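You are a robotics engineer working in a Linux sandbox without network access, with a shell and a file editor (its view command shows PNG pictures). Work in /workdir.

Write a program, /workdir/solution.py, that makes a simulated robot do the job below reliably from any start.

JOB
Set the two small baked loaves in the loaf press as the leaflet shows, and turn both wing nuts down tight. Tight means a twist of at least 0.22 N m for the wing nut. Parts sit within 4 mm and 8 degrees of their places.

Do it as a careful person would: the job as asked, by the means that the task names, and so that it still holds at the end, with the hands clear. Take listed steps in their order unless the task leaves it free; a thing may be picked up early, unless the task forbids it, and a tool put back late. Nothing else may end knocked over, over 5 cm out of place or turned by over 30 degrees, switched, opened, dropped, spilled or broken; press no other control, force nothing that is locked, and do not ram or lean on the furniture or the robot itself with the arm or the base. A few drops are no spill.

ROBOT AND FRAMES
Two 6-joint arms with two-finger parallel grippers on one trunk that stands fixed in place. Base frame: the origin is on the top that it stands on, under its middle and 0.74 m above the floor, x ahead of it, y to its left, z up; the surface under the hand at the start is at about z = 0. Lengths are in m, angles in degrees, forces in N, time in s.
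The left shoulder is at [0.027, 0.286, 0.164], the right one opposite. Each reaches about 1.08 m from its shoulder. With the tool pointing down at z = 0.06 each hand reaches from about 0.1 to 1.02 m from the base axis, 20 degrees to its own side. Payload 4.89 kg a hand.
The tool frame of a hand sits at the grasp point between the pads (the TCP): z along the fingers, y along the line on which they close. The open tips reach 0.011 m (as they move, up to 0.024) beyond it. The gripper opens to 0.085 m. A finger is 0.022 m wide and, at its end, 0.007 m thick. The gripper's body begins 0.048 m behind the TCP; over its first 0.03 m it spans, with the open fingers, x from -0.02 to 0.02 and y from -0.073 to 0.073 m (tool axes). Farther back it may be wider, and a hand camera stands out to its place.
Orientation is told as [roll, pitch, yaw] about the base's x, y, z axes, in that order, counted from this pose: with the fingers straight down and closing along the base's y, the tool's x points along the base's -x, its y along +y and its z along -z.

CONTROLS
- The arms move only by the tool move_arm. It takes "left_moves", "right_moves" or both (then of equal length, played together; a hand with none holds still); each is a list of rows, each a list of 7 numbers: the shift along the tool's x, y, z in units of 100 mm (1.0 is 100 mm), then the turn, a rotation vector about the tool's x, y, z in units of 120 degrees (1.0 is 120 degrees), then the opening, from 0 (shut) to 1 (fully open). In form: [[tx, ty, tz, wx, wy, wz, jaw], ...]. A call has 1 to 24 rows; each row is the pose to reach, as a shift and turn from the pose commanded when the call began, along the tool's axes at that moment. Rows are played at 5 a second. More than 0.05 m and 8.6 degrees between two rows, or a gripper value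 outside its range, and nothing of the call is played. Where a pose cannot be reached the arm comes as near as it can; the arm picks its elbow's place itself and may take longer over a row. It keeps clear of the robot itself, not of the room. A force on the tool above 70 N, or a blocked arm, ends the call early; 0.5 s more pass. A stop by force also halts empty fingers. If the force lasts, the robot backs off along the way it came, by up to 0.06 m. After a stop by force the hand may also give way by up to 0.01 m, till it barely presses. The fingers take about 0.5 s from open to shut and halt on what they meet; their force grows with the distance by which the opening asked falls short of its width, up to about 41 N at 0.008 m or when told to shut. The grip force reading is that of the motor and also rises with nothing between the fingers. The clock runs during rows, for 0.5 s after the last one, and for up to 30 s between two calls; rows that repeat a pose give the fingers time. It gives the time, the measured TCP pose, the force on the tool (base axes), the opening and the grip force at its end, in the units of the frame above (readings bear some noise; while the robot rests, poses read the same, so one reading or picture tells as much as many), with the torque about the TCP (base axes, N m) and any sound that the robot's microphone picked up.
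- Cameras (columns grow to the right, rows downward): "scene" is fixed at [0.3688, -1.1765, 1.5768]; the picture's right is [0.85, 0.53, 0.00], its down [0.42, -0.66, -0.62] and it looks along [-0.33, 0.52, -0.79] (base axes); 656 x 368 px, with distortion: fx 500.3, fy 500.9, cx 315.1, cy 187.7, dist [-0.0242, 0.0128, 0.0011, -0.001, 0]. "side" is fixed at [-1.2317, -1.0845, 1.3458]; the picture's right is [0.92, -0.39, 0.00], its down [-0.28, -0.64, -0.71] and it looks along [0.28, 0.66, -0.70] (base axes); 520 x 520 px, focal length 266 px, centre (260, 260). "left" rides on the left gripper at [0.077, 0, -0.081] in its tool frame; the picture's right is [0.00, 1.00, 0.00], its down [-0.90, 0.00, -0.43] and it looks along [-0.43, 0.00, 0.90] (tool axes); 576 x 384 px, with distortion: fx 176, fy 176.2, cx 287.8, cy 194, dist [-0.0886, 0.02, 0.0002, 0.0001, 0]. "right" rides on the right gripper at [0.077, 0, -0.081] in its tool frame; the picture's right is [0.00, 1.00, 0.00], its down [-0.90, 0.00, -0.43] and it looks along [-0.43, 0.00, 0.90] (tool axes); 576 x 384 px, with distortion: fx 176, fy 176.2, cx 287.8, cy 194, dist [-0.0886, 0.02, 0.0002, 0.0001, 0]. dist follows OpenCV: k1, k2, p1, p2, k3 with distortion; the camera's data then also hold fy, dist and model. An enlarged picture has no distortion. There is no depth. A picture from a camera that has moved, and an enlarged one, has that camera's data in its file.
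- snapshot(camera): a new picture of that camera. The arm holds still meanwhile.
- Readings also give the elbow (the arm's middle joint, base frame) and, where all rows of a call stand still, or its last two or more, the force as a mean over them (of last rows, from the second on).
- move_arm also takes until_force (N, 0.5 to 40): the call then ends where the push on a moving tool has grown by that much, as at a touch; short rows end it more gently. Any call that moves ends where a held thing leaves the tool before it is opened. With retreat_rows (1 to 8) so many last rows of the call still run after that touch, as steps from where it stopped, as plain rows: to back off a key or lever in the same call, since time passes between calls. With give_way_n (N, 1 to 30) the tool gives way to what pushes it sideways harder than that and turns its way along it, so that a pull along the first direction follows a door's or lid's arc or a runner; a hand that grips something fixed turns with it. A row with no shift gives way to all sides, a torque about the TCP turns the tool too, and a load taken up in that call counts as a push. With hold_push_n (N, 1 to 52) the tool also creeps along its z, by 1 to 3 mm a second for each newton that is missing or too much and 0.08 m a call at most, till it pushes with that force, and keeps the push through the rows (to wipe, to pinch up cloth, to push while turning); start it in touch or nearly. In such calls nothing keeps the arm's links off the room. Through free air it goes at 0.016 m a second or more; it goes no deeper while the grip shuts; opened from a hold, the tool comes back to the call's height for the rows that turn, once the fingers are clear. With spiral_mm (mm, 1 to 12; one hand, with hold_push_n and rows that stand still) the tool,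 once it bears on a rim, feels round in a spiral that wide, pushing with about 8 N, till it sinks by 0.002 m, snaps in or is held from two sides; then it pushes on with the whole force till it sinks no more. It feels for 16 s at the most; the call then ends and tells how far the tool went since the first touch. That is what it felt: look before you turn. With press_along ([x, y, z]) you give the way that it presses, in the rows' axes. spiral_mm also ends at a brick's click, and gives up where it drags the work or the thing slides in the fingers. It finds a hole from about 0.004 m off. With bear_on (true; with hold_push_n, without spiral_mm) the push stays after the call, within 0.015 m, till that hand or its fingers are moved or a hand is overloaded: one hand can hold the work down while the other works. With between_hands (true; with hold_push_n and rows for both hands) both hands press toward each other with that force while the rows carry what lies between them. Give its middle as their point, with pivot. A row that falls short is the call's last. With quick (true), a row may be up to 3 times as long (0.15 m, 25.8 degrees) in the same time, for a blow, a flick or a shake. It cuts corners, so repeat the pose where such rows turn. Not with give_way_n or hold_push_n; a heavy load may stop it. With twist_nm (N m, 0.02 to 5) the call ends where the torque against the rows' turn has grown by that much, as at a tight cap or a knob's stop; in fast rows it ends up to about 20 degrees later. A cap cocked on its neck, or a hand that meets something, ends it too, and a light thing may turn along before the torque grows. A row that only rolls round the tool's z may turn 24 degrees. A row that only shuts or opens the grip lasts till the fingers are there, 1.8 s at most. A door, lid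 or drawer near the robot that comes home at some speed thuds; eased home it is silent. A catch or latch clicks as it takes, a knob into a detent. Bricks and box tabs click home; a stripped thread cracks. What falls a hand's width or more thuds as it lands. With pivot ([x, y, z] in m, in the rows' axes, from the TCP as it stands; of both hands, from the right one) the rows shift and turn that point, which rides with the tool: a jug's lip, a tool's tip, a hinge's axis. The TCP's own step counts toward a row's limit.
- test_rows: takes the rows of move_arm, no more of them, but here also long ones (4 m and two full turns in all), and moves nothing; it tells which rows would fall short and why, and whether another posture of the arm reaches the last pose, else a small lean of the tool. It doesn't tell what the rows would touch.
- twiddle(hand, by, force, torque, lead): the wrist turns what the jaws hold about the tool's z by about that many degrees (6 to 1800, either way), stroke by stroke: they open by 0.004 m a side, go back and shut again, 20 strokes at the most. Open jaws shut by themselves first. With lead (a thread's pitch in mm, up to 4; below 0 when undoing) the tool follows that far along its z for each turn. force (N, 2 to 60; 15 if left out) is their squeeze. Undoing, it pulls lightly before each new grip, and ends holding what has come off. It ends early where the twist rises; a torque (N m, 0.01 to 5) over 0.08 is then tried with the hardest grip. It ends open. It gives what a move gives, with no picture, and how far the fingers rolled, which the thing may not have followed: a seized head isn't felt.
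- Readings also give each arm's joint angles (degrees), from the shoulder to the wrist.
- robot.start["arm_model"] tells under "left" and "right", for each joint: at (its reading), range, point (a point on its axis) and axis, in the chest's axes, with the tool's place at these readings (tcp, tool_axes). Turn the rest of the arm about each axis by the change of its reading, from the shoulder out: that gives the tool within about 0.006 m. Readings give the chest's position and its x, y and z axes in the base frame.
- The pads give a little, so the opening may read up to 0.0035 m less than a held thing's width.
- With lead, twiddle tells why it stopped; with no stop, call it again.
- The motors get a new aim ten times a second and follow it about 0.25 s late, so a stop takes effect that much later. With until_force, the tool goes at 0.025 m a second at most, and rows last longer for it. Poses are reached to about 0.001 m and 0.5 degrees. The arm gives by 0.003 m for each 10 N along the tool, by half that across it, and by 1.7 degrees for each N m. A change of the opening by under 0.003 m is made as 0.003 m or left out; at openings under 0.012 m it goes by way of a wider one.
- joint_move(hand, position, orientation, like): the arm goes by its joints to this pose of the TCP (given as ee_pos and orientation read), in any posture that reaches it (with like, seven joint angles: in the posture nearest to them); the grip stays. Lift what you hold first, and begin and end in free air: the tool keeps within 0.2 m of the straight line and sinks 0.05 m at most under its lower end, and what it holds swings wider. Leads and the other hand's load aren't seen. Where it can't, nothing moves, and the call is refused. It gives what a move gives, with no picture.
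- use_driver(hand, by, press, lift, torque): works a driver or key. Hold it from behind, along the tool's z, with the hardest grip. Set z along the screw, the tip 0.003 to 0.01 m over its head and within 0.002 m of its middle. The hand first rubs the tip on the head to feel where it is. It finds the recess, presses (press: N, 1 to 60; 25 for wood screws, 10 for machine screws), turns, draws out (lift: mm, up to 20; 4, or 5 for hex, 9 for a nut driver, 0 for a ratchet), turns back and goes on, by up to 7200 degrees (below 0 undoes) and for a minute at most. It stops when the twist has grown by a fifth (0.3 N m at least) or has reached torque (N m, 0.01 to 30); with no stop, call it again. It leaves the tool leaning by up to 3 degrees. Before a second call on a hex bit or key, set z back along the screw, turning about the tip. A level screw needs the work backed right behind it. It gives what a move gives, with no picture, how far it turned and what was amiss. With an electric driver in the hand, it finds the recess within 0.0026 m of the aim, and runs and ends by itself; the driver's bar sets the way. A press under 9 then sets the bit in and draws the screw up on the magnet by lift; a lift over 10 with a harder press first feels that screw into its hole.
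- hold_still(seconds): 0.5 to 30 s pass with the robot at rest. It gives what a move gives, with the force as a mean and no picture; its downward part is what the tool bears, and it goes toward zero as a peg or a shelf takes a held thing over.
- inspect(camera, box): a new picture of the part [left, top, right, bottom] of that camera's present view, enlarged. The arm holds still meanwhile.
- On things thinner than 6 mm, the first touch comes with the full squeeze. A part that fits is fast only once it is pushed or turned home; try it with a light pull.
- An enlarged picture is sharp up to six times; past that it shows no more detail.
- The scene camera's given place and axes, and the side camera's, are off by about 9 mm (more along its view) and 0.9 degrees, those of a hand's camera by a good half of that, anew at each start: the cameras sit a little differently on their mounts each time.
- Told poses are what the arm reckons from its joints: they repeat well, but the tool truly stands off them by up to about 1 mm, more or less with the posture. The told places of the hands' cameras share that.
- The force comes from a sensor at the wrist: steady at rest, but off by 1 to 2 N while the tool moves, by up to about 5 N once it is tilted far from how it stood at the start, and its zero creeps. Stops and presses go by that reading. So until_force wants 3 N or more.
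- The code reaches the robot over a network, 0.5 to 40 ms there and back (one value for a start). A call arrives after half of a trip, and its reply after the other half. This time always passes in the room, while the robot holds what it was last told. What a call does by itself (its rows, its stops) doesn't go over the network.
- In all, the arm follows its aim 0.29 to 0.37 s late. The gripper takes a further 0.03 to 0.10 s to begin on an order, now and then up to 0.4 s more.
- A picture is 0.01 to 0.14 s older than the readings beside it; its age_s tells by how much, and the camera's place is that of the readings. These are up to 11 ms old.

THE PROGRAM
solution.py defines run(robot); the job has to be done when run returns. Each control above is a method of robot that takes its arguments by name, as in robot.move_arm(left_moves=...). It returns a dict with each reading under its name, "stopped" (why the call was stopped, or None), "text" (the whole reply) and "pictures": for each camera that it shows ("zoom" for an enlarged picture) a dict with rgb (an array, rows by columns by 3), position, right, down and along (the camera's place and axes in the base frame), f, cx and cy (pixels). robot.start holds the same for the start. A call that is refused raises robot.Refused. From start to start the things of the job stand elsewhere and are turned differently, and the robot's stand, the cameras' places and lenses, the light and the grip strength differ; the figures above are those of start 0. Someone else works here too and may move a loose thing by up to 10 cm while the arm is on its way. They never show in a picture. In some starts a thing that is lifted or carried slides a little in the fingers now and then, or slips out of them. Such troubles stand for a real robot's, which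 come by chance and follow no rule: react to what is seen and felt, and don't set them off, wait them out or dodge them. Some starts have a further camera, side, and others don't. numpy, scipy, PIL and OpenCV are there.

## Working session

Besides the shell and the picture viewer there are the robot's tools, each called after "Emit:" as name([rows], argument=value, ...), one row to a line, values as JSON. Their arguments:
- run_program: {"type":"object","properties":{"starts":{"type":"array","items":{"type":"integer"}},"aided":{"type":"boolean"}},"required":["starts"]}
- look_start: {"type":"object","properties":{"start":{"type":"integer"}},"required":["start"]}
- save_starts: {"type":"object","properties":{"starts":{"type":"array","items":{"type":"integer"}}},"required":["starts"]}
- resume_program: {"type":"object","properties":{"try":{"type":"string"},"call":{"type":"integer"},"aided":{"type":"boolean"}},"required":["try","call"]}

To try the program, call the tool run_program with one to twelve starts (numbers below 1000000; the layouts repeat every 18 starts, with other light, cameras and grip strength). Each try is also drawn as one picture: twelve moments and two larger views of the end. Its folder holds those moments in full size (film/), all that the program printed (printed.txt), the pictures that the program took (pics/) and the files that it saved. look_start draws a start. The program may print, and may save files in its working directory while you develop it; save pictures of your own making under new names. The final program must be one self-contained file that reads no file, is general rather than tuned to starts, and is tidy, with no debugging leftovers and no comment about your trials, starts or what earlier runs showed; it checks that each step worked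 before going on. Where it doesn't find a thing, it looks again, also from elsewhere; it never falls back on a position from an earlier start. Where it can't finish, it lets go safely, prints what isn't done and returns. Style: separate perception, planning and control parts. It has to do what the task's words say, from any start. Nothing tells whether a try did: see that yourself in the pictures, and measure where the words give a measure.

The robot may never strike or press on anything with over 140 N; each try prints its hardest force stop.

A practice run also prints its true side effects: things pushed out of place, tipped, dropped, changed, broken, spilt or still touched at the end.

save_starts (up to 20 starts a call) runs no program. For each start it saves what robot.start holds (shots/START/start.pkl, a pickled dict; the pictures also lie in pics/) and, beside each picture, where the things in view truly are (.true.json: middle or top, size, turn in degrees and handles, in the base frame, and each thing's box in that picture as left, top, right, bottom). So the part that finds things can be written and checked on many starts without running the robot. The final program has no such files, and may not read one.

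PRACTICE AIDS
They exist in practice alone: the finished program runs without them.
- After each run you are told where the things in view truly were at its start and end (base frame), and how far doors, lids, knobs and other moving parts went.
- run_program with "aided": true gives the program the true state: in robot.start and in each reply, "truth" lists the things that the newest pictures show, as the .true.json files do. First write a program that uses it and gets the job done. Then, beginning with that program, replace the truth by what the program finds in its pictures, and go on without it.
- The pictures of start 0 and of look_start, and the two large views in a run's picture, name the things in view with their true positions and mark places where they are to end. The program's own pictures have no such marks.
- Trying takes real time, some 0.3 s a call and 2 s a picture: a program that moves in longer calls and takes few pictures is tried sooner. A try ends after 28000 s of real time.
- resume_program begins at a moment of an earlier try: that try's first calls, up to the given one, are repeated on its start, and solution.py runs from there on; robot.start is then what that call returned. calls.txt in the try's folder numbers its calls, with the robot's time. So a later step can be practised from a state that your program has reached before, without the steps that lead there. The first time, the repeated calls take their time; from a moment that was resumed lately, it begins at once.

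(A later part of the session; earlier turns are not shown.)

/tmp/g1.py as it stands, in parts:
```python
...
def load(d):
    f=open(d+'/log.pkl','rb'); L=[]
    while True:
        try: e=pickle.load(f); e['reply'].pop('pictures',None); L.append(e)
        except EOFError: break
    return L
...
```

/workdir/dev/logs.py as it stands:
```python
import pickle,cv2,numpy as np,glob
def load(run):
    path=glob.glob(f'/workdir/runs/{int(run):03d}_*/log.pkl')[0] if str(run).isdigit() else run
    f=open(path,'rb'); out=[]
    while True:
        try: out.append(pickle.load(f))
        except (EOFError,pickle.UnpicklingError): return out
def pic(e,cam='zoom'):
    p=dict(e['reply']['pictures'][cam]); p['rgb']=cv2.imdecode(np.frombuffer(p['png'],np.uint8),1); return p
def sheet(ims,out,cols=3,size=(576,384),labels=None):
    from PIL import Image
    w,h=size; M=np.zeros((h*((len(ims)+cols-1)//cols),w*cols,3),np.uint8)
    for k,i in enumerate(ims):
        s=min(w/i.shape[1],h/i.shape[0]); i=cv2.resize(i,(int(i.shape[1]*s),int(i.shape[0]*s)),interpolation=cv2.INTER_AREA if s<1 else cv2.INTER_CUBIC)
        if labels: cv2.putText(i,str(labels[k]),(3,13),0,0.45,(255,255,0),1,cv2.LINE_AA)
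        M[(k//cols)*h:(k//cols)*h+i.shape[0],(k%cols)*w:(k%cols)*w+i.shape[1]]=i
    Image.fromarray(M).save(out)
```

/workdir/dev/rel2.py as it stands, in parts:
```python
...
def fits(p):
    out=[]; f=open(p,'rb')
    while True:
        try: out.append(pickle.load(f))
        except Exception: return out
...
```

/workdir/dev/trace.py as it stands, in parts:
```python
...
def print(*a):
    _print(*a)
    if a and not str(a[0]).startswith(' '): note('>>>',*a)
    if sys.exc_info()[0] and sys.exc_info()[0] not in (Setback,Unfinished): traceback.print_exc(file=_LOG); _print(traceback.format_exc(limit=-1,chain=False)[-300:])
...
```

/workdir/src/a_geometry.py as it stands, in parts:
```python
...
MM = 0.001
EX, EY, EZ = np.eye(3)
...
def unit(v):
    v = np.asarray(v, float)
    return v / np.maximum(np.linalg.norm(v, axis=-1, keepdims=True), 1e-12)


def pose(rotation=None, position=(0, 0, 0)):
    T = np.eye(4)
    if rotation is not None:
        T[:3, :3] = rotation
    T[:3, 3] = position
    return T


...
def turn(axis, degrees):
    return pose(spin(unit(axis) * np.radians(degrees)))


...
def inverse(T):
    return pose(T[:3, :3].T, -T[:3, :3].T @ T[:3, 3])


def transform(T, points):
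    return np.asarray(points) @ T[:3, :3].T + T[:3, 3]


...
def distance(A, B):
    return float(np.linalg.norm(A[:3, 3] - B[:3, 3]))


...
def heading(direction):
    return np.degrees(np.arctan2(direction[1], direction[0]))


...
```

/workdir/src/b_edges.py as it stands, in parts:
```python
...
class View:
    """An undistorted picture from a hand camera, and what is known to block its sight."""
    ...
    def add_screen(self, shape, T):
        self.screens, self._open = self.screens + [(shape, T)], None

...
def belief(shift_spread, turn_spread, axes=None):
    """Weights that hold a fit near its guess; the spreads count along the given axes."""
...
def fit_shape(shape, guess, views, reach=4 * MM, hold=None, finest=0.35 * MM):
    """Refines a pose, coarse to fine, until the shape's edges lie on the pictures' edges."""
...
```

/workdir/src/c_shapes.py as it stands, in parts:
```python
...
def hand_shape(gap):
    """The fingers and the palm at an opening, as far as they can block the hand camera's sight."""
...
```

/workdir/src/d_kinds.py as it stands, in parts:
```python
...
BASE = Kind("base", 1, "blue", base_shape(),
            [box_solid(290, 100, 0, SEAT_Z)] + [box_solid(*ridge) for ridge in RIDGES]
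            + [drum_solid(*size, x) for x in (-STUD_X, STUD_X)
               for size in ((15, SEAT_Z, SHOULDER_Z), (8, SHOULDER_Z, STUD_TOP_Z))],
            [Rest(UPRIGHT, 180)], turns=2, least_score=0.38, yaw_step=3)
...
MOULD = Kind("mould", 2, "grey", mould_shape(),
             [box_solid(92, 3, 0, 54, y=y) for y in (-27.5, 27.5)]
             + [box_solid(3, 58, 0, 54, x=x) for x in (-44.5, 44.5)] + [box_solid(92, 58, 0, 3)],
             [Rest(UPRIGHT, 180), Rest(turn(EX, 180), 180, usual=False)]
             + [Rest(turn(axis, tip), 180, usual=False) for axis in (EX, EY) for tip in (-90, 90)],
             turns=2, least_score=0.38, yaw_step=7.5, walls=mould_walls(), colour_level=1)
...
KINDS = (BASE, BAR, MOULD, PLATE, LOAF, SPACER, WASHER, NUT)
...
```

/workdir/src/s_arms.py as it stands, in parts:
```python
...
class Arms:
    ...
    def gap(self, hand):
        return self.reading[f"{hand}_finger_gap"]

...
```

```bash
cd /workdir; cat src/p_planner.py
```

```text
PARKED = {"left": shift(0.3, 0.26, 0.56) @ turn(EZ, -90) @ DOWN, "right": shift(0.3, -0.26, 0.56) @ turn(EZ, 90) @ DOWN}


class Router:
    """Plans collision-free ways for one arm at a time."""
    WANTED, LEAST = 14 * MM, 3 * MM
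    LIFTS = (0.0, 0.02, 0.05, 0.08, 0.12, 0.18, 0.26)

    def __init__(self, kinematics, scene):
        self.kinematics, self.scene = kinematics, scene

    def angles(self, hand, T):
        return self.kinematics[hand].solve(T[None])[0][0]

    def reach(self, hand, without=(), floor=0.0, other_pose=None):
        """The reach of a hand while the other one is at a pose, or parked."""
        idle = other(hand)
        balls = arm_balls(self.kinematics[idle], self.angles(idle, PARKED[idle] if other_pose is None else other_pose))
        return Reach(self.kinematics[hand], Room(self.scene.solids(without), balls), floor)

    def _ascent(self, reach, T, height, gap, load):
        """A pose so much higher to which the straight way is free, right above or else aslant; or None."""
        if height <= 0:
            return T
        need = max(-0.05, min(self.LEAST, reach.check(T[None], gap, load)[1][0] - 2 * MM))
        outward = turn(EZ, heading(T[:3, 3] - reach.kinematics.points[0]))
        for slant, yaw in [(0, 0), *itertools.product((0.5, 1.2), (0, 60, -60, 120, -120, 180))]:
            top = moved(T, height * EZ + min(height, 0.1) * slant * (outward @ turn(EZ, yaw))[:3, 0])
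            if reach.check(blend(T, top, np.linspace(0, 1, 12)), gap, load)[1].min() >= need:
                return top
        return None

    def routes(self, hand, poses, target, gap, load=None):
        """Rows that take a hand up, across and down to the target, for each free way; the better ones first."""
        arm, start = self.kinematics[hand], poses[hand]
        held, points = (None, None) if load is None else (load.thing, load.balls)
        floor = 0.0 if held is self.scene.base else self.scene.unknown_height()
        low, high = (self.reach(hand, [held], level, poses[other(hand)]) for level in (0.0, floor))
        balls = np.vstack(hand_balls(round(gap, 3)) + (() if load is None else (points,)))
        lowest = (placed_balls(np.array([start, target]), balls)[..., 2] - balls[:, 3]).min(1)
        narrow, ends = [], {}
        for detour, lift in itertools.product((False, True), self.LIFTS):
            if lift not in ends:
                level = floor + self.WANTED + 2 * MM + lift
                ends[lift] = [self._ascent(low, T, level - z, gap, points) for T, z in zip((start, target), lowest)]
            first, last = ends[lift]
            if first is None or last is None:
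                continue
            stations = [self.angles(hand, T) for T in (first, last)]
            if detour:
                open_air = self.angles(hand, shift(0.4, PARKED[hand][1, 3], 0.25 + lift) @ DOWN)
                stations.insert(1, np.r_[open_air[:5], (stations[0][5] + stations[1][5]) / 2])
            legs = [by_joints(arm, *ends) for ends in zip(stations, stations[1:])]
            across = np.vstack([np.linspace(a, b, 4 * len(leg)) for a, b, leg in zip(stations, stations[1:], legs)])
            clearance = high.check(arm.poses(across), gap, points)[1]
            freeing = np.logical_and.accumulate(clearance > np.maximum.accumulate(clearance) - MM)
            clearance = clearance[freeing.sum() - 1:]  # a tight start is of no matter while the way only gets freer
            at_ends = min(clearance[0], clearance[-1]) - MM
            legs = [straight(start, first)] * (distance(start, first) > MM) + legs
            legs += [straight(last, target)] * (distance(last, target) > MM)
            path = [T for leg in legs for T in leg + leg[-1:]]
            if clearance.min() > min(self.WANTED, max(2 * self.LEAST, at_ends)):
                yield path
            elif clearance.min() > min(self.LEAST, max(at_ends, Reach.BLOCKED)):
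                narrow.append((clearance.min(), path))
        yield from (path for _, path in sorted(narrow, key=lambda entry: -entry[0]))


@dataclass
class Stance:
    """Where a hand takes or leaves a part, and the way up from there."""
    cost: float
    tool: np.ndarray
    variant: np.ndarray
    rise: np.ndarray
    opening: float

    @property
    def up(self):
        return unit(self.rise)

    @property
    def above(self):
        return moved(self.tool, self.rise)


@dataclass
class Transfer:
    thing: Thing
    seat: Seat
    hand: str
    grip: Grip
    pick: Stance
    place: Stance

    @property
    def cost(self):
        return self.grip.cost + self.pick.cost + self.place.cost

    @property
    def outcome(self):
        """The pose in which the part ends."""
        return self.thing.kind.landed(self.seat.pose @ self.place.variant)

    @property
    def handy(self):
        """Whether the grip is a good one, and the hand has room and a good view at the seat."""
        return self.grip.fallen is None and max(self.grip.cost, self.place.cost) < 3


@dataclass
class Load:
    """A part in a hand."""
    hand: str
    thing: Thing
    in_hand: np.ndarray        # its pose in the tool frame
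    grip: Grip                 # the one that it was taken with
    transfer: Transfer = None  # the one that it was taken for, while it is worth another try

    @property
    def balls(self):
        return load_balls(self.thing.kind, self.in_hand)


@dataclass
class Drag:
    """A way of leading the base by one of its posts, while its other end trails."""
    thing: Thing
    hand: str
    grip: Grip
    pick: Stance
    trail: np.ndarray  # the poses that the base would pass if it stayed level on the board

    @property
    def cost(self):
        return self.grip.cost + self.pick.cost

    @property
    def tools(self):
        return shift(z=Planner.FIRST_LIFT) @ self.trail @ self.grip.tool


def trail_towards(T, goal):
    """The level poses of a base that is swung about its rear end towards a goal, and then drawn up to it."""
    rear = BASE.solids[0].half[0]
    foot, post = transform(T, -rear * EX), transform(goal, STUD_X * MM * EX)
    yaw, pull = heading(T[:3, 0]), max(np.hypot(*(post - foot)[:2]) - rear - STUD_X * MM, 0)
    swung = (heading(post - foot) - yaw + 180) % 360 - 180
    stages = [(0, 0)] + [(share * swung, 0) for share in eased(abs(swung) / 3)]
    stages += [(swung, share * pull) for share in eased(pull / 0.015)]
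    return np.array([shift(*foot[:2], post[2]) @ turn(EZ, yaw + a) @ shift(x=rear + way) for a, way in stages])


class Planner:
    """Chooses the hand, the grip and the poses with which a part gets to its seat."""
    PICK_RISE, FIRST_LIFT, PLACE_RISE = 0.07, 0.02, 0.025
    SPARES = ((14 * MM, 0.0), (7 * MM, 1.5))  # how much wider the jaws may open, at what cost
    RELEASE_SPARE = 9 * MM
    CHOICES = 12

    def __init__(self, router):
        self.router, self.scene = router, router.scene

    def _best_stance(self, reach, grip, frame, variants, spare, rise, up=None):
        """The handiest way to hold a part whose pose is any of the variants within a frame, or None."""
        tools = frame @ variants @ grip.tool
        usable = (tools[:, 2, 2] < 0.2) & (np.abs(tools[:, 2, 1]) < 0.6)
        if not usable.any():
            return None
        variants, tools = variants[usable], tools[usable]
        ups = unit(EZ - tools[:, 2:3, 1] * tools[:, :3, 1]) if up is None else np.tile(up, (len(tools), 1))
        costs = (np.degrees(np.arccos(np.clip(-tools[:, 2, 2], -1, 1))) / 40) ** 2
        costs += np.abs(tools[:, 1, 3] - reach.kinematics.points[0, 1]) ** 2
        tightest = np.full(len(tools), Room.FAR)
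        opening = grip.opening(spare)
        for height, gap in ((0, grip.width), (0, opening), (10 * MM, opening), (0.5 * rise, opening), (rise, opening)):
            alive = np.flatnonzero(np.isfinite(costs))
            if len(alive) == 0:
                return None
            poses = tools[alive]
            poses[:, :3, 3] += height * ups[alive]
            angles, clearance = reach.check(poses, gap)
            costs[alive] += 0.15 * ((angles[:, 4] - 90) / 60) ** 4 + 0.1 * (angles[:, 5] / 165) ** 8
            costs[alive[clearance < (1.5 * MM if height else -MM)]] = np.inf
            if height:
                tightest[alive] = np.minimum(tightest[alive], clearance)
        costs += 3 * np.clip(1 - tightest / (10 * MM), 0, 1) ** 2
        k = costs.argmin()
        return Stance(costs[k], tools[k], variants[k], rise * ups[k], opening) if np.isfinite(costs[k]) else None

    def as_gripped(self, kind, T, grip):
        """A part's pose as the fingers go by it: a fallen wing nut counts as lying with its wings level."""
        if grip.fallen is None:
            return T
        axes, middle = turn(EZ, heading(T[:3, 2]) + 90) @ turn(EX, grip.fallen), transform(T, kind.middle)
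        return self.scene.heap(self.scene.of_kind(kind)).level(kind, shift(*middle) @ axes @ shift(*-kind.middle))

    def taking(self, reach, kind, T, grip):
        """The best stance for taking a part that rests at a pose, or None."""
        tilt = angle(T[:3, 2], EZ)
        if kind is NUT and abs(tilt - (grip.fallen or 0)) > (45 if grip.fallen is None else 17):
            return None
        for spare, cost in self.SPARES:
            frame = self.as_gripped(kind, T, grip)
            stance = self._best_stance(reach, grip, frame, kind.symmetries, spare, self.PICK_RISE)
            if stance:
                stance.cost += cost
                return stance
        return None

    def leaving(self, reach, seat, grip):
        """The best stance for leaving a part at a seat."""
        release = seat.release_height(grip)
        return self._best_stance(reach, grip, seat.pose @ shift(z=release), seat.variants, self.RELEASE_SPARE,
                                 seat.entry - release + self.PLACE_RISE, seat.pose[:3, 2])

    def transfers(self, thing, seats, without=()):
        """All the ways of bringing a part straight to one of the seats, the best first."""
        found = []
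        for hand in HANDS:
            reach = self.router.reach(hand, [thing, *without])
            for grip in GRIPS[thing.kind.name]:
                pick = self.taking(reach, thing.kind, thing.pose, grip)
                for seat in seats if pick else ():
                    place = self.leaving(reach, seat, grip)
                    if place:
                        found.append(Transfer(thing, seat, hand, grip, pick, place))
        return sorted(found, key=lambda transfer: transfer.cost)

    def spots(self, thing, rest, yaws, room, reserved=()):
        """Seats on the board with room round them for a part, the nearest to its present place first."""
        kind, half = thing.kind, BOARD_SOLID.half
        grid = np.array([(x, y, 2 * half[2])
                         for x in np.arange(-half[0], half[0], 0.01) for y in np.arange(-half[1], half[1], 0.01)])
        solids, found = [*self.scene.furniture(), *self.scene.bodies([thing]), *reserved], []
        for yaw in yaws:
            lying = kind.lying(rest, yaw)
            points = load_balls(kind, lying)[:, :3]
            bottom = points[:, 2].min()
            lying, points = moved(lying, -EZ * bottom), points[points[:, 2] < bottom + 0.03][::3]
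            cells = grid[(np.abs(grid[:, :2]) + np.abs(points[:, :2]).max(0) < half[:2] + 0.1 * kind.radius).all(1)]
            outlines = transform(self.scene.board, cells[:, None] + points * [1, 1, 0] + 0.005 * EZ)
            gaps = np.min([solid.distances(outlines.reshape(-1, 3)) for solid in solids], 0)
            gaps = gaps.reshape(outlines.shape[:2]).min(1)
            turned = min(turn_between(self.scene.board @ lying @ symmetry, thing.pose) for symmetry in kind.symmetries)
            costs = np.linalg.norm(transform(self.scene.board, cells) - thing.middle, axis=1) / 0.1 + turned / 60
            costs += 4 * np.clip(1 - gaps / room, 0, 1) ** 2
            found += [(costs[k], cells[k], lying) for k in np.argsort(costs)[:40:10] if gaps[k] > 6 * MM]
        any_turn = kind.is_round or kind is NUT
        return [Seat(kind, None, self.scene.board @ shift(*cell), entry=0.0, release=0.5 * MM, any_turn=any_turn,
                     ways=lying @ kind.symmetries) for _, cell, lying in sorted(found, key=lambda entry: entry[0])]

    def dumps(self, thing):
        """Seats on the board at which a part may just be got out of the hand."""
        for rest in thing.kind.landings:
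            yield from self.spots(thing, rest, np.arange(0, max(rest.period, 1), 30), 0.06)[:24]

    def is_steady(self, T):
        """Whether a base with this pose lies level, with its studs over what carries it."""
        studs = transform(T, [(-STUD_X * MM, 0, 0), (STUD_X * MM, 0, 0), (0, -0.03, 0), (0, 0.03, 0)])
        return bool(np.abs(self.scene.floor().heights(studs) - studs[:, 2]).max() < 2.5 * MM)

    def level_places(self, base):
        return self.spots(base, BASE.rests[0], np.arange(0, 180, 7.5), 0.035)[:30]

    def lifts(self, base, places):
        """Transfers of the whole base to one of the places."""
        for seat in places:
            yield from (transfer for transfer in self.transfers(base, [seat])[:2] if transfer.cost < 3)

    def drags(self, base, places, cost):
        """The first drags of series that leave the base steady near one of the places; the shorter series first."""
        for count, seat in itertools.product((1, 2, 3), places):
            for goal in sorted(seat.pose @ seat.variants, key=lambda T: turn_between(T, base.pose)):
                drags = [drag for end in BASE.symmetries for drag in self._drags_to(base, base.pose, goal, end, count)]
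                yield from sorted(drags, key=cost)

    def _drags_to(self, base, start, goal, end, count):
        """The drags by one end that leave the base steady, if so many are made towards a goal by its ends in turn."""
        trail, post = trail_towards(start @ end, goal @ end), shift(x=STUD_X * MM)
        if distance(*trail[[0, -1]] @ post) < 0.012 or (count == 1 and not self.is_steady(trail[-1])):
            return
        outline = np.vstack([BASE.skin[BASE.skin[:, 2] < SEAT_Z * MM] + rise * EZ for rise in (-0.01, 0)])
        room = Room(self.scene.furniture() + self.scene.bodies([base]), ())
        gaps = room.clearance(placed_balls(trail, outline), np.zeros(len(outline)), floor=-1.0)
        if gaps.min() < min(6 * MM, gaps[0] - MM):
            return
        if count > 1 and not any(self._drags_to(base, trail[-1], goal @ end, turn(EZ, 180), count - 1)):
            return
        for hand, grip in itertools.product(HANDS, POST_GRIPS):
            reach = self.router.reach(hand, [base])
            pick = self._best_stance(reach, grip, start, end[None], 0.025, self.PICK_RISE)
            drag = Drag(base, hand, grip, pick, trail)
            if pick and reach.check(np.array([*drag.tools, trail[-1] @ grip.tool]), pick.opening)[1].min() > 5 * MM:
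                yield drag

    def removals(self, thing, rests, reserved=(), most=8):
        """Transfers that bring a part to a free spot, for one rest after the other."""
        for rest in rests:
            spots = self.spots(thing, rest, np.arange(0, max(rest.period, 1), 45), 0.09, reserved)[:32]
            transfers = self.transfers(thing, spots)
            yield from sorted(transfers, key=lambda first: first.cost + 0.03 * spots.index(first.seat))[:most]

    def stagings(self, thing, seats):
        """Pairs of transfers that bring a part to a free spot, and from there to one of the seats."""
        kind, found = thing.kind, []
        for first in self.removals(thing, kind.landings):
            staged = Thing(kind, first.outcome)
            found += [(first, second) for second in self.transfers(staged, seats, [thing])[:1]]
        return found

    def is_clear(self, seat, thing):
        """Whether no other loose part lies in the way into a seat."""
        others = Ground([solid for near in self.scene.known([thing]) if not near.placed for solid in near.solids()])
        return all(others.gap(seat.kind, seat.pose @ shift(z=height)) > 2 * MM for height in (0, seat.entry))

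    def awkwardness(self, kind, T, without):
        """How far the best grip that a part allows in a pose is from a plain one from its top."""
        reaches = [self.router.reach(hand, without) for hand in HANDS]
        grips = sorted(GRIPS[kind.name], key=lambda grip: grip.awkwardness)
        possible = (grip for grip in grips if any(self.taking(reach, kind, T, grip) for reach in reaches))
        return next((grip.awkwardness for grip in possible), np.inf)

    def shifts(self, thing):
        """Transfers for a stuck part: its own to where it can be taken better, and those of neighbours in its way."""
        kind, now = thing.kind, self.awkwardness(thing.kind, thing.pose, [thing])
        rests = kind.landings + [rest for rest in kind.rests if not rest.usual]
        best_for_spot = {own.seat: own for own in list(self.removals(thing, rests, most=None))[::-1]}
        gains = [(now - self.awkwardness(kind, own.outcome, [thing]), own) for own in best_for_spot.values()]
        gains.sort(key=lambda entry: 0.1 * entry[1].cost - entry[0])
        yield from (own for gain, own in gains[:self.CHOICES] if gain > 0)
        for near in sorted(self.scene.known([thing]), key=lambda near: distance(near.pose, thing.pose)):
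            if not near.placed and self.awkwardness(kind, thing.pose, [thing, near]) < now:
                yield from self.removals(near, near.kind.landings)
        yield from (own for gain, own in gains[:self.CHOICES] if gain == 0)

    def choices(self, things, seats, cost):
        """Transfers that get one of the parts on towards one of the seats. Those that end handily there come first."""
        tasks = [(thing, [seat for seat in seats if self.is_clear(seat, thing)]) for thing in things]
        straight_ones = sorted((transfer for task in tasks for transfer in self.transfers(*task)), key=cost)
        yield from [transfer for transfer in straight_ones if transfer.handy][:self.CHOICES]
        staged = [pair for task in tasks for pair in self.stagings(*task)]
        staged.sort(key=lambda pair: cost(pair[0]) + 2 * pair[1].cost)
        yield from [first for first, second in staged if second.handy][:self.CHOICES]
        yield from [transfer for transfer in straight_ones if not transfer.handy][:self.CHOICES]
        yield from [first for first, second in staged if not second.handy][:self.CHOICES]
        for thing in things:
            yield from self.shifts(thing)

    def turnings(self, axis, grip, gap, yaws, sweep):
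        """The hands and yaws from which a grip has room to turn clockwise about an axis, the best first."""
        found = []
        for hand in HANDS:
            reach = self.router.reach(hand, self.scene.of_kind(NUT))
            for first in yaws:
                tools = np.array([axis @ turn(EZ, yaw) @ grip.tool for yaw in np.linspace(first, first - sweep, 13)])
                angles, clearance = reach.check(tools, gap)
                rolls = angles[:, 5]
                if np.ptp(rolls) < sweep + 5 and clearance.min() > MM:
                    cost = 1e-5 * np.abs(rolls).max() + 0.01 * distance(axis, PARKED[hand]) - clearance.min()
                    found.append((cost, hand, first))
        return [entry[1:] for entry in sorted(found)]
```

```bash
cd /workdir; grep -n "PICK bar" runs/035_start142/notes.txt; awk '/PICK bar/{p=1} p' runs/035_start142/notes.txt | head -60 | cut -c1-200; grep -h "finds_seated bar" runs/03[345]*/notes.txt | cut -c1-140
```

```text
311:  862 #740 PICK bar left [397.   45.2  18.7] cost 0.0+0.1+0.1 tilt 1/0 
  862 #740 PICK bar left [397.   45.2  18.7] cost 0.0+0.1+0.1 tilt 1/0 
  867 #744   fit refit bar 0.95 seen0.84 d [-0.1  0.1  0.1 -0.2 -0.   0.1] err[-0.1  0.4 -0.2] yaw-0.0 tilt0.6/0
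  872 #746   feel False left [ 0.2 -0.2  0.4] dF [-0.1  0.3 -0.3]
  873 #748   fit refit bar 0.95 seen0.59 d [-0.6 -0.1  0.   0.  -0.  -0. ] err[-0.7  0.2 -0.1] yaw-0.0 tilt0.6/0
  873 #748   fit refit bar 0.87 seen0.72 d [ 0.4  0.1  0.1 -0.1  0.   0.1] err[-0.3  0.3 -0.1] yaw0.0 tilt0.6/0
  879 #753   held gap 31.9 N 29.5 F [-0.3 -0.2 -0.8]
  883 #760   fit measure_base base 0.80 seen0.06 d [-0.2 -0.   0.   0.   0.   0. ] err[-0.3  0.2  1. ] yaw-0.4 tilt0.2/0
  883 #761   fit _measure_hold bar 0.91 seen0.51 d [-0.5  0.1 -0.1  0.3 -1.3 -0. ] err[-0.6  0.1 -0.9] yaw-0.1 tilt1.6/1
  883 #761   in hand d [ 0.1 -0.5  0.1 -1.2  0.5  0. ]
  883 #761   fit measure_host base 0.80 seen0.07 d [ 0.2 -0.   0.1  0.   0.1  0.1] err[0.  0.1 1.1] yaw-0.2 tilt0.2/0
  886 #764   fit _measure_hold bar 0.90 seen0.51 d [-0.1 -0.2  0.2  0.1 -0.  -0. ] err[-0.3 -0.4 -0.1] yaw-0.3 tilt0.5/1
  886 #764   in hand d [-0.2 -0.1 -0.2  0.   0.1  0. ]
  886 #764   fit measure_host base 0.88 seen0.09 d [-0.3  0.1  0.   0.   0.  -0.1] err[-0.2  0.1  1.1] yaw-0.4 tilt0.2/0
  893 #766   feel True left [0.3 0.4 2.6] dF [0.2 0.4 2. ]
  897 #770   fit finds_seated bar 0.83 seen0.84 d [ 0.5  0.2  1.  -1.5  0.3  0. ] err[-0.8  0.4 -0.5] yaw-0.3 tilt1.4/1
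  897 #770   likeness 0.99
  897 #771 PICK washer left [470.3 185.9  22. ] cost 0.0+0.1+0.1 tilt 0/0 
  904 #775   fit refit washer 0.79 seen1.00 d [-0.1 -1.3  0.  -0.  -0.   0. ] err[ 0.2 -0.4  0.1] yaw0.0 tilt0.1/0
  908 #777   feel False left [ 0.5 -0.1 -0. ] dF [ 0.8 -0.5  0.2]
  909 #779   fit refit washer 0.87 seen1.00 d [-0. -0.  0. -0. -0.  0.] err[ 0.2 -0.4  0.1] yaw0.0 tilt0.1/0
  909 #779   fit refit washer 0.83 seen1.00 d [ 0.  0.  0. -0. -0.  0.] err[ 0.2 -0.4  0.1] yaw0.0 tilt0.1/0
  915 #784   held gap 23.2 N 28.7 F [ 0.2  0.  -0.7]
  919 #791   fit measure_base base 0.63 seen0.43 d [ 1.3 -0.3 -0.4 -0.1 -0.5  0. ] err[ 0.4 -0.2  0.7] yaw-0.3 tilt0.6/0
  919 #792   fit _measure_hold washer 0.91 seen0.75 d [-0.4 -0.4  0.   0.1 -0.6 -0. ] err[ 0.2 -0.7  0.2] yaw0.0 tilt0.7/0
  919 #792   in hand d [ 0.2 -0.6 -0.  -0.3 -0.5  0. ]
  919 #792   fit measure_host base 0.78 seen0.16 d [-0.9  0.1  0.1 -0.   0.2 -0. ] err[-0.3 -0.   0.7] yaw-0.3 tilt0.5/0
  922 #795   fit _measure_hold washer 0.90 seen0.79 d [-0.  -0.1  0.  -0.1  0.  -0. ] err[ 0.4 -0.6  0.2] yaw0.0 tilt0.7/0
  922 #795   in hand d [-0.  -0.1 -0.   0.1 -0.   0. ]
  922 #795   fit measure_host base 0.76 seen0.08 d [-0.   0.1  0.  -0.   0.   0. ] err[-0.3  0.2  0.8] yaw-0.3 tilt0.4/0
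  926 #797   feel False left [ 0.  -0.1 -0.3] dF [-0.2  0.6 -0.2]
  930 #801   fit finds_seated washer 0.84 seen0.68 d [-0.  -0.   0.  -0.1 -0.1 -0. ] err[ 0.2 -0.9  0.5] yaw0.0 tilt0.6/1
  930 #801   likeness 1.00
  930 #801 >>> Setback: no hand can take a washer where it lies.
  939 #804 SEARCH washer [470.1 130.4  21.1]
  948 #820   fit misses wing nut 0.63 seen1.00 d [ 0.3 -3.   0.  17.4 -2.9  0.4] err[0.7 0.1 0.6] yaw-0.1 tilt89.0/90
  948 #820   EXAMINE [470.5 130.2  22. ] err[0.5 0.2 0. ] yaw0.0 tilt0.0/0
  965 #844   found [470.4 130.1  22. ] err[ 0.4  0.1 -0. ] yaw0.0 tilt0.0/0
  965 #844 >>> Setback: no hand can take a washer where it lies.
  974 #847 SEARCH washer [470.4 130.1  22. ]
  982 #863   fit misses wing nut 0.64 seen1.00 d [ 0.2 -2.8  0.2 17.5 -3.2  0.4] err[0.5 0.2 0.8] yaw-0.0 tilt88.7/90
  982 #863   EXAMINE [470.4 130.3  22.1] err[0.4 0.3 0.1] yaw0.0 tilt0.0/0
  999 #887   found [470.2 130.3  22. ] err[ 0.2  0.3 -0. ] yaw0.0 tilt0.0/0
  999 #887 >>> Setback: no hand can take a washer where it lies.
 1009 #890 REFRESH
 1036 #927   fit misses base 0.56 seen0.34 d [-0.4  0.  -0.6 -0.1  0.3 -0.1] err[-0.4  0.3  0.2] yaw-0.4 tilt0.2/0
 1036 #927   fit misses wing nut 0.56 seen0.86 d [-0.4 -2.7  0.1 19.3 -1.  -0.3] err[-0.1  0.4  0.3] yaw-1.2 tilt91.2/90
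 1036 #927   fit misses wing nut 0.51 seen1.00 d [ 0.2 -0.  -0.3 -0.  -0.   0.2] err[-0.   0.2 -1.4] yaw0.3 tilt0.2/0
 1036 #927   lost []
 1036 #927 >>> Setback: no hand can take a washer where it lies.
 1050 #929 SEARCH washer [470.2 130.2  21.5]
 1059 #945   fit misses wing nut 0.63 seen1.00 d [ 0.1 -2.9  0.1 17.5 -2.9  0.3] err[0.4 0.2 0.7] yaw-0.1 tilt89.0/90
 1059 #945   EXAMINE [470.2 130.3  22.1] err[0.2 0.3 0.1] yaw0.0 tilt0.0/0
 1077 #969   found [470.3 130.2  22. ] err[0.3 0.2 0. ] yaw0.0 tilt0.0/0
 1077 #969 >>> Setback: no hand can take a washer where it lies.
 1087 #972 SEARCH washer [470.3 130.2  22. ]
 1095 #988   fit misses wing nut 0.64 seen1.00 d [ 0.3 -2.8  0.1 17.6 -3.1  0.4] err[0.6 0.3 0.7] yaw0.0 tilt88.7/90
 1095 #988   EXAMINE [470.4 130.4  22.1] err[0.4 0.4 0.1] yaw0.0 tilt0.0/0
 1113 #1012   found [470.4 130.1  22. ] err[0.4 0.1 0. ] yaw0.0 tilt0.0/0
 1113 #1012 >>> Setback: no hand can take a washer where it lies.
 1123 #1015 REFRESH
  596 #484   fit finds_seated bar 0.82 seen0.91 d [-0.2  0.2  0.2  0.1 -0.3  0.1] err[ 0.5 -0.6 -0.2] yaw0.3 tilt0.3/0
  499 #425   fit finds_seated bar 0.88 seen0.90 d [ 0.1  0.1 -0.  -0.1  0.   0.2] err[-0.5  0.1  0.2] yaw-0.2 tilt0.1/0
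  821 #698   fit finds_seated bar 0.86 seen0.91 d [-0.  -0.5 -0.2 -0.1  0.   0. ] err[ 1.2 -0.2  0.2] yaw0.0 tilt0.2/0
  483 #426   fit finds_seated bar 0.91 seen0.88 d [ 0.2 -0.9 -0.1  0.  -0.1  0.1] err[ 0.2 -0.2  0.2] yaw-0.3 tilt0.2/0
  623 #512   fit finds_seated bar 0.78 seen0.87 d [-0.2  0.5  0.2  0.1  0.3  0.1] err[-1.2 -0.5  0.3] yaw0.3 tilt0.4/0
  596 #516   fit finds_seated bar 0.89 seen0.91 d [ 0.3 -0.4 -0.1  0.  -0.   0.1] err[-0.9 -0.4 -0.1] yaw0.2 tilt0.1/0
  566 #598   fit finds_seated bar 0.88 seen0.89 d [ 0.4  0.2  0.  -0.1 -0.1 -0. ] err[0.2 1.2 1.4] yaw0.0 tilt0.3/0
 1307 #1105   fit finds_seated bar 0.88 seen0.91 d [-0.1  0.3 -0.3 -0.1  0.   0.1] err[-0.9  0.5  0.3] yaw0.2 tilt0.1/0
  557 #474   fit finds_seated bar 0.90 seen0.91 d [ 0.2 -0.4  0.1 -0.1 -0.1 -0.1] err[-0.8  0.3  0.2] yaw0.1 tilt0.3/0
  531 #430   fit finds_seated bar 0.90 seen0.90 d [ 0.5  0.1  0.1 -0.1 -0.1 -0.2] err[-0.5 -0.1  0.2] yaw-0.4 tilt0.3/0
  640 #576   fit finds_seated bar 0.88 seen0.88 d [-0.  -0.6 -0.2 -0.  -0.2  0.1] err[-0.5  0.   0.3] yaw0.1 tilt0.3/0
  467 #400   fit finds_seated bar 0.87 seen0.91 d [ 0.4  0.1 -0.1 -0.1 -0.1  0.1] err[0.3 0.1 0.1] yaw0.0 tilt0.3/0
  555 #479   fit finds_seated bar 0.81 seen0.91 d [-0.2 -0.3  0.2  0.  -0.3  0.1] err[-0.1 -0.8  0.5] yaw-0.5 tilt0.1/0
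  588 #502   fit finds_seated bar 0.90 seen0.91 d [-0.1 -0.2 -0.1  0.1 -0.1 -0. ] err[-0.6 -0.6  0.1] yaw0.1 tilt0.4/0
  538 #453   fit finds_seated bar 0.88 seen0.90 d [ 0.3 -0.2  0.1 -0.  -0.1  0.1] err[-0.8 -0.4  0.6] yaw-0.3 tilt0.2/0
  628 #545   fit finds_seated bar 0.88 seen0.89 d [ 0.1 -0.1 -0.1 -0.1 -0.   0.2] err[-1.3 -0.8  0.1] yaw0.1 tilt0.3/0
  470 #400   fit finds_seated bar 0.82 seen0.88 d [ 0.9 -0.2 -0.1 -0.  -0.1  0. ] err[-1.  -0.4 -0.3] yaw-0.3 tilt0.3/0
  724 #665   fit finds_seated bar 0.88 seen0.89 d [-0.2 -0.5 -0.2  0.1  0.  -0.1] err[-0.6 -0.8  0.2] yaw-0.3 tilt0.3/0
  641 #537   fit finds_seated bar 0.82 seen0.89 d [ 0.1 -0.2 -0.1 -0.2  0.   0.2] err[-1.3 -0.3  0.2] yaw0.2 tilt0.1/0
  562 #460   fit finds_seated bar 0.90 seen0.91 d [-0.1 -0.3 -0.   0.  -0.   0.1] err[ 0.5 -0.4  0.3] yaw0.0 tilt0.1/0
  535 #479   fit finds_seated bar 0.88 seen0.91 d [ 0.2  0.2 -0.   0.   0.1  0.1] err[ 0.2 -0.4 -0.1] yaw0.1 tilt0.1/0
  608 #523   fit finds_seated bar 0.77 seen0.91 d [-0.2 -0.2  0.2 -0.2  0.1 -0. ] err[-0.  -0.5  0.2] yaw0.2 tilt0.2/0
  611 #513   fit finds_seated bar 0.88 seen0.89 d [ 0.4 -0.4 -0.1 -0.1 -0.1  0.1] err[ 0.1 -0.6  0.2] yaw0.2 tilt0.2/0
  897 #770   fit finds_seated bar 0.83 seen0.84 d [ 0.5  0.2  1.  -1.5  0.3  0. ] err[-0.8  0.4 -0.5] yaw-0.3 tilt1.4/1
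  571 #471   fit finds_seated bar 0.88 seen0.91 d [ 0.2  0.3  0.1  0.1 -0.   0.1] err[-1.  -1.4  0.2] yaw0.0 tilt0.3/0
  480 #398   fit finds_seated bar 0.86 seen0.91 d [ 0.2 -0.3 -0.1 -0.2 -0.3  0.1] err[0.4 0.9 0. ] yaw0.1 tilt0.2/0
  497 #426   fit finds_seated bar 0.87 seen0.89 d [ 0.3 -0.2 -0.1 -0.3 -0.1  0.1] err[-0.1  0.2  0.3] yaw-0.4 tilt0.5/0
  780 #635   fit finds_seated bar 0.89 seen0.89 d [ 0.5 -0.2  0.1  0.  -0.1  0.1] err[-0.4 -0.3 -0.5] yaw-0.3 tilt0.4/0
  488 #414   fit finds_seated bar 0.87 seen0.91 d [ 0.1 -0.  -0.1 -0.1 -0.1  0.2] err[-0.1 -0.5  0.3] yaw0.1 tilt0.4/0
  466 #399   fit finds_seated bar 0.87 seen0.91 d [ 0.  -0.3 -0.1 -0.3  0.1  0.2] err[-0.6  0.1 -0.1] yaw0.1 tilt0.2/0
  489 #422   fit finds_seated bar 0.86 seen0.89 d [ 0.1 -0.6 -0.2  0.2 -0.1 -0. ] err[ 0.2 -0.9  0.5] yaw-0.1 tilt0.2/0
  571 #507   fit finds_seated bar 0.87 seen0.89 d [ 0.1  0.   0.6 -0.1  0.   0.3] err[ 0.3 -0.2  1.4] yaw-0.5 tilt0.2/0
  574 #477   fit finds_seated bar 0.80 seen0.89 d [ 0.2 -0.2  0.2 -0.2 -0.   0.2] err[-0.1  0.2  0.5] yaw-0.3 tilt0.1/0
  572 #478   fit finds_seated bar 0.86 seen0.90 d [ 0.3 -0.  -0.2  0.2 -0.  -0.2] err[-0.4 -0.3  0.2] yaw0.1 tilt0.2/0
  452 #396   fit finds_seated bar 0.80 seen0.88 d [ 0.4 -0.6 -0.1 -0.1 -0.   0.4] err[-0.5 -0.7  0.2] yaw0.2 tilt0.1/0
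```

```bash
cd /workdir; cat > /tmp/hf.py <<'E'
exec(open('/workdir/dev/dv.py').read())
import pickle
def stream(p):
    f=open(p,'rb')
    while True:
        try: yield pickle.load(f)
        except Exception: return
cases=[]
for d in sorted(glob.glob('/workdir/runs/03[345]_*')):
    F=list(stream(d+'/fits.pkl')); want=[]
    for i,f in enumerate(F):
        if f['who']=='measure_host' and f['kind']=='base' and i+1<len(F) and F[i+1]['who']=='refit' and F[i+1]['kind']=='mould':
            seq=[]
            for g in F[i+1:i+40]:
                if g['who']=='finds_seated' or (g['who']=='measure_host'): break
                seq.append(g)
            refits=[g for g in seq if g['who']=='refit'][:3]; holds=[g for g in seq if g['who']=='_measure_hold' and g['reach']<3e-3][:2]
            if len(refits)==3 and len(holds)==2: want.append((f,refits,holds))
    ns={g['n'] for f,r,h in want for g in [f,*r,*h]}; E={}; gap=None
    for e in stream(d+'/log.pkl'):
        if 'left_finger_gap' in e['reply']: gap=e['reply']
        if e['n'] in ns: E[e['n']]=(e['reply']['pictures']['zoom']['png'],gap[e['kw']['camera']+'_finger_gap'],e['reply']['truth'])
    for f,r,h in want:
        for g in [f,*r,*h]: g['png'],g['gap'],g['truth']=E[g['n']]
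        cases.append((d[-12:],f,r,h))
pickle.dump(cases,open('/tmp/hf.pkl','wb')); print(len(cases))
E
python3 /tmp/hf.py
cat > /tmp/hg.py <<'E'
exec(open('/workdir/dev/dv.py').read())
import pickle
np.set_printoptions(precision=2)
KN={k.name:k for k in KINDS}
cases=pickle.load(open('/tmp/hf.pkl','rb'))
def view(f):
    if 'v' not in f:
        v=View(cv2.imdecode(np.frombuffer(f['png'],np.uint8),1),f['f'],f['centre'],f['tool'],inverse(f['tool'])@f['cam']); v.add_screen(hand_shape(round(f['gap'],3)),v.tool)
        v.blockers=[(KN[k].walls or KN[k].shape,T) for k,T,me in f['things'] if not me and distance(T,f['guess'])<KN[k].radius+KN[f['kind']].radius+.1]
        f['v']=v
    return f['v']
def true(f,name,m): return min([t for t in f['truth'] if name in t['name']],key=lambda t:np.linalg.norm(m-t['centre']))
def square_(T,z=None):
    T=pose(turn(EZ,heading(T[:3,0]))[:3,:3],T[:3,3]); 
    T[2,3]=0.012 if abs(T[2,3]-0.012)<3e-3 else 0 if abs(T[2,3])<3e-3 else T[2,3]
    return T
def axes(h):
    a=-h['tool'][:3,0].copy(); a[2]=0; a=unit(a); return np.array([a,np.cross(EZ,a),EZ])
def base_err(f,T,h):
    m=transform(T,BASE.middle); t=true(f,'base',m); e=m-t['centre']; e[:2]=T[:2,3]-t['centre'][:2]; e[2]-=.00025
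    return np.r_[axes(h)@e*1e3,(heading(T[:3,0])-t['yaw']+90)%180-90]
def mould_err(h,T,nominal):
    m=transform(T,MOULD.middle); t=true(h,'mould',m)
    bottom=np.array(t['centre'])-0.027*nominal[:3,2]
    return np.r_[axes(h)@(T[:3,3]-bottom)*1e3,(heading(T[:3,0])-t['yaw']+90)%180-90]
B={};M={};ok=[]
for name,f,r,hs in cases:
    h=hs[1]; nominal=h['tool']@inverse(hs[0]['tool'])@hs[0]['guess']
    try: e=mould_err(h,nominal,nominal); base_err(f,f['pose'],h)
    except ValueError: continue
    if np.abs(e[:3]).max()>3 or nominal[2,2]<.99: continue
    ok.append(name)
    B.setdefault('as run',[]).append(base_err(f,f['pose'],h))
    B.setdefault('locked',[]).append(base_err(f,fit_shape(BASE.shape,square_(f['guess']),[view(f)],2.5*MM,belief([.6*MM,.6*MM,.01*MM],[.005,.005,.1])).pose,h))
    B.setdefault('locked free',[]).append(base_err(f,fit_shape(BASE.shape,square_(f['guess']),[view(f)],2.5*MM,belief([1.5*MM,1.5*MM,.01*MM],[.005,.005,.5])).pose,h))
    M.setdefault('as run',[]).append(mould_err(h,h['pose'],nominal))
    M.setdefault('nominal',[]).append(e)
    for tag,hold in dict(rot=([1.5*MM,.4*MM,.5*MM],[.03,.03,.03]),rotyaw=([1.5*MM,.4*MM,.5*MM],[.03,.03,1.5]),roll=([1.5*MM,.4*MM,.5*MM],[.03,2,.03]),rotz=([1.5*MM,.4*MM,.03*MM],[.03,.03,.03]),half=([.1*MM,.1*MM,.1*MM],[.03,.03,.03])).items():
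        T=fit_shape(MOULD.shape,nominal,[view(h)],2.5*MM,belief(*hold,h['tool'])).pose
        M.setdefault(tag,[]).append(mould_err(h,T,nominal))
print(len(ok))
for k,v in B.items(): print('base',k,np.mean(v,0),np.std(v,0))
for k,v in M.items():
    print('mould',k,np.mean(v,0),np.std(v,0))
    for kb,b in B.items():
        d=np.array(v)-np.array(b); print('      - base',kb,d.mean(0),d.std(0),'worst',np.abs(d).max(0))
pickle.dump((ok,B,M),open('/tmp/hg.pkl','wb'))
E
python3 /tmp/hg.py
```

```text
72
67
base as run [ 0.61 -0.27  0.81  0.01] [0.48 0.44 0.3  0.24]
base locked [ 0.91 -0.28  0.3   0.  ] [0.45 0.44 0.   0.24]
base locked free [ 0.92 -0.28  0.3   0.  ] [0.46 0.44 0.   0.24]
mould as run [ 0.08 -0.39 -0.09 -0.05] [0.91 0.59 0.68 0.31]
      - base as run [-0.53 -0.12 -0.9  -0.05] [0.93 0.51 0.64 0.34] worst [2.49 1.69 2.07 0.84]
      - base locked [-0.83 -0.11 -0.4  -0.05] [1.   0.52 0.68 0.34] worst [2.83 1.73 1.81 0.88]
      - base locked free [-0.84 -0.11 -0.4  -0.05] [1.01 0.52 0.68 0.34] worst [2.84 1.73 1.81 0.89]
mould nominal [ 0.41 -0.07 -0.08  0.1 ] [0.74 0.41 0.58 0.3 ]
      - base as run [-0.2   0.2  -0.89  0.1 ] [0.7  0.47 0.51 0.34] worst [1.97 1.56 1.98 1.04]
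      - base locked [-0.5   0.21 -0.38  0.1 ] [0.82 0.48 0.57 0.34] worst [3.02 1.6  1.82 1.08]
      - base locked free [-0.51  0.21 -0.38  0.1 ] [0.82 0.47 0.57 0.34] worst [3.05 1.6  1.82 1.09]
mould rot [ 0.16 -0.43 -0.26  0.1 ] [0.81 0.59 0.51 0.29]
      - base as run [-0.45 -0.16 -1.07  0.09] [0.8  0.4  0.43 0.34] worst [2.76 1.19 1.96 1.03]
      - base locked [-0.75 -0.15 -0.57  0.1 ] [0.89 0.41 0.51 0.34] worst [2.6  1.26 1.64 1.08]
      - base locked free [-0.76 -0.15 -0.56  0.1 ] [0.89 0.41 0.51 0.34] worst [2.6  1.26 1.64 1.08]
mould rotyaw [ 0.18 -0.42 -0.25  0.08] [0.81 0.58 0.55 0.37]
      - base as run [-0.43 -0.15 -1.06  0.07] [0.8  0.4  0.47 0.42] worst [2.73 1.18 2.06 1.81]
      - base locked [-0.73 -0.14 -0.56  0.07] [0.89 0.4  0.55 0.42] worst [2.57 1.25 1.67 1.84]
      - base locked free [-0.74 -0.14 -0.56  0.08] [0.9  0.4  0.55 0.42] worst [2.57 1.25 1.67 1.85]
mould roll [ 0.37 -0.41 -0.37  0.1 ] [0.76 0.59 0.56 0.29]
      - base as run [-0.24 -0.14 -1.18  0.1 ] [0.78 0.41 0.5  0.34] worst [1.85 1.27 2.31 1.03]
      - base locked [-0.54 -0.13 -0.67  0.1 ] [0.86 0.41 0.56 0.34] worst [1.98 1.33 2.01 1.08]
      - base locked free [-0.55 -0.13 -0.67  0.1 ] [0.86 0.41 0.56 0.34] worst [2.02 1.33 2.01 1.08]
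mould rotz [ 0.07 -0.4  -0.09  0.1 ] [0.81 0.6  0.57 0.29]
      - base as run [-0.54 -0.13 -0.89  0.1 ] [0.79 0.42 0.5  0.34] worst [2.76 1.18 1.97 1.04]
      - base locked [-0.84 -0.12 -0.39  0.1 ] [0.88 0.43 0.57 0.34] worst [2.84 1.25 1.8  1.09]
      - base locked free [-0.85 -0.13 -0.39  0.1 ] [0.88 0.43 0.57 0.34] worst [2.88 1.25 1.8  1.09]
mould half [ 0.36 -0.17 -0.16  0.1 ] [0.73 0.42 0.56 0.29]
      - base as run [-0.25  0.09 -0.96  0.1 ] [0.69 0.41 0.48 0.34] worst [2.04 1.49 1.8  1.04]
      - base locked [-0.55  0.1  -0.46  0.1 ] [0.82 0.42 0.56 0.34] worst [2.94 1.53 1.59 1.09]
      - base locked free [-0.56  0.1  -0.46  0.1 ] [0.82 0.42 0.56 0.34] worst [2.98 1.53 1.59 1.09]
```

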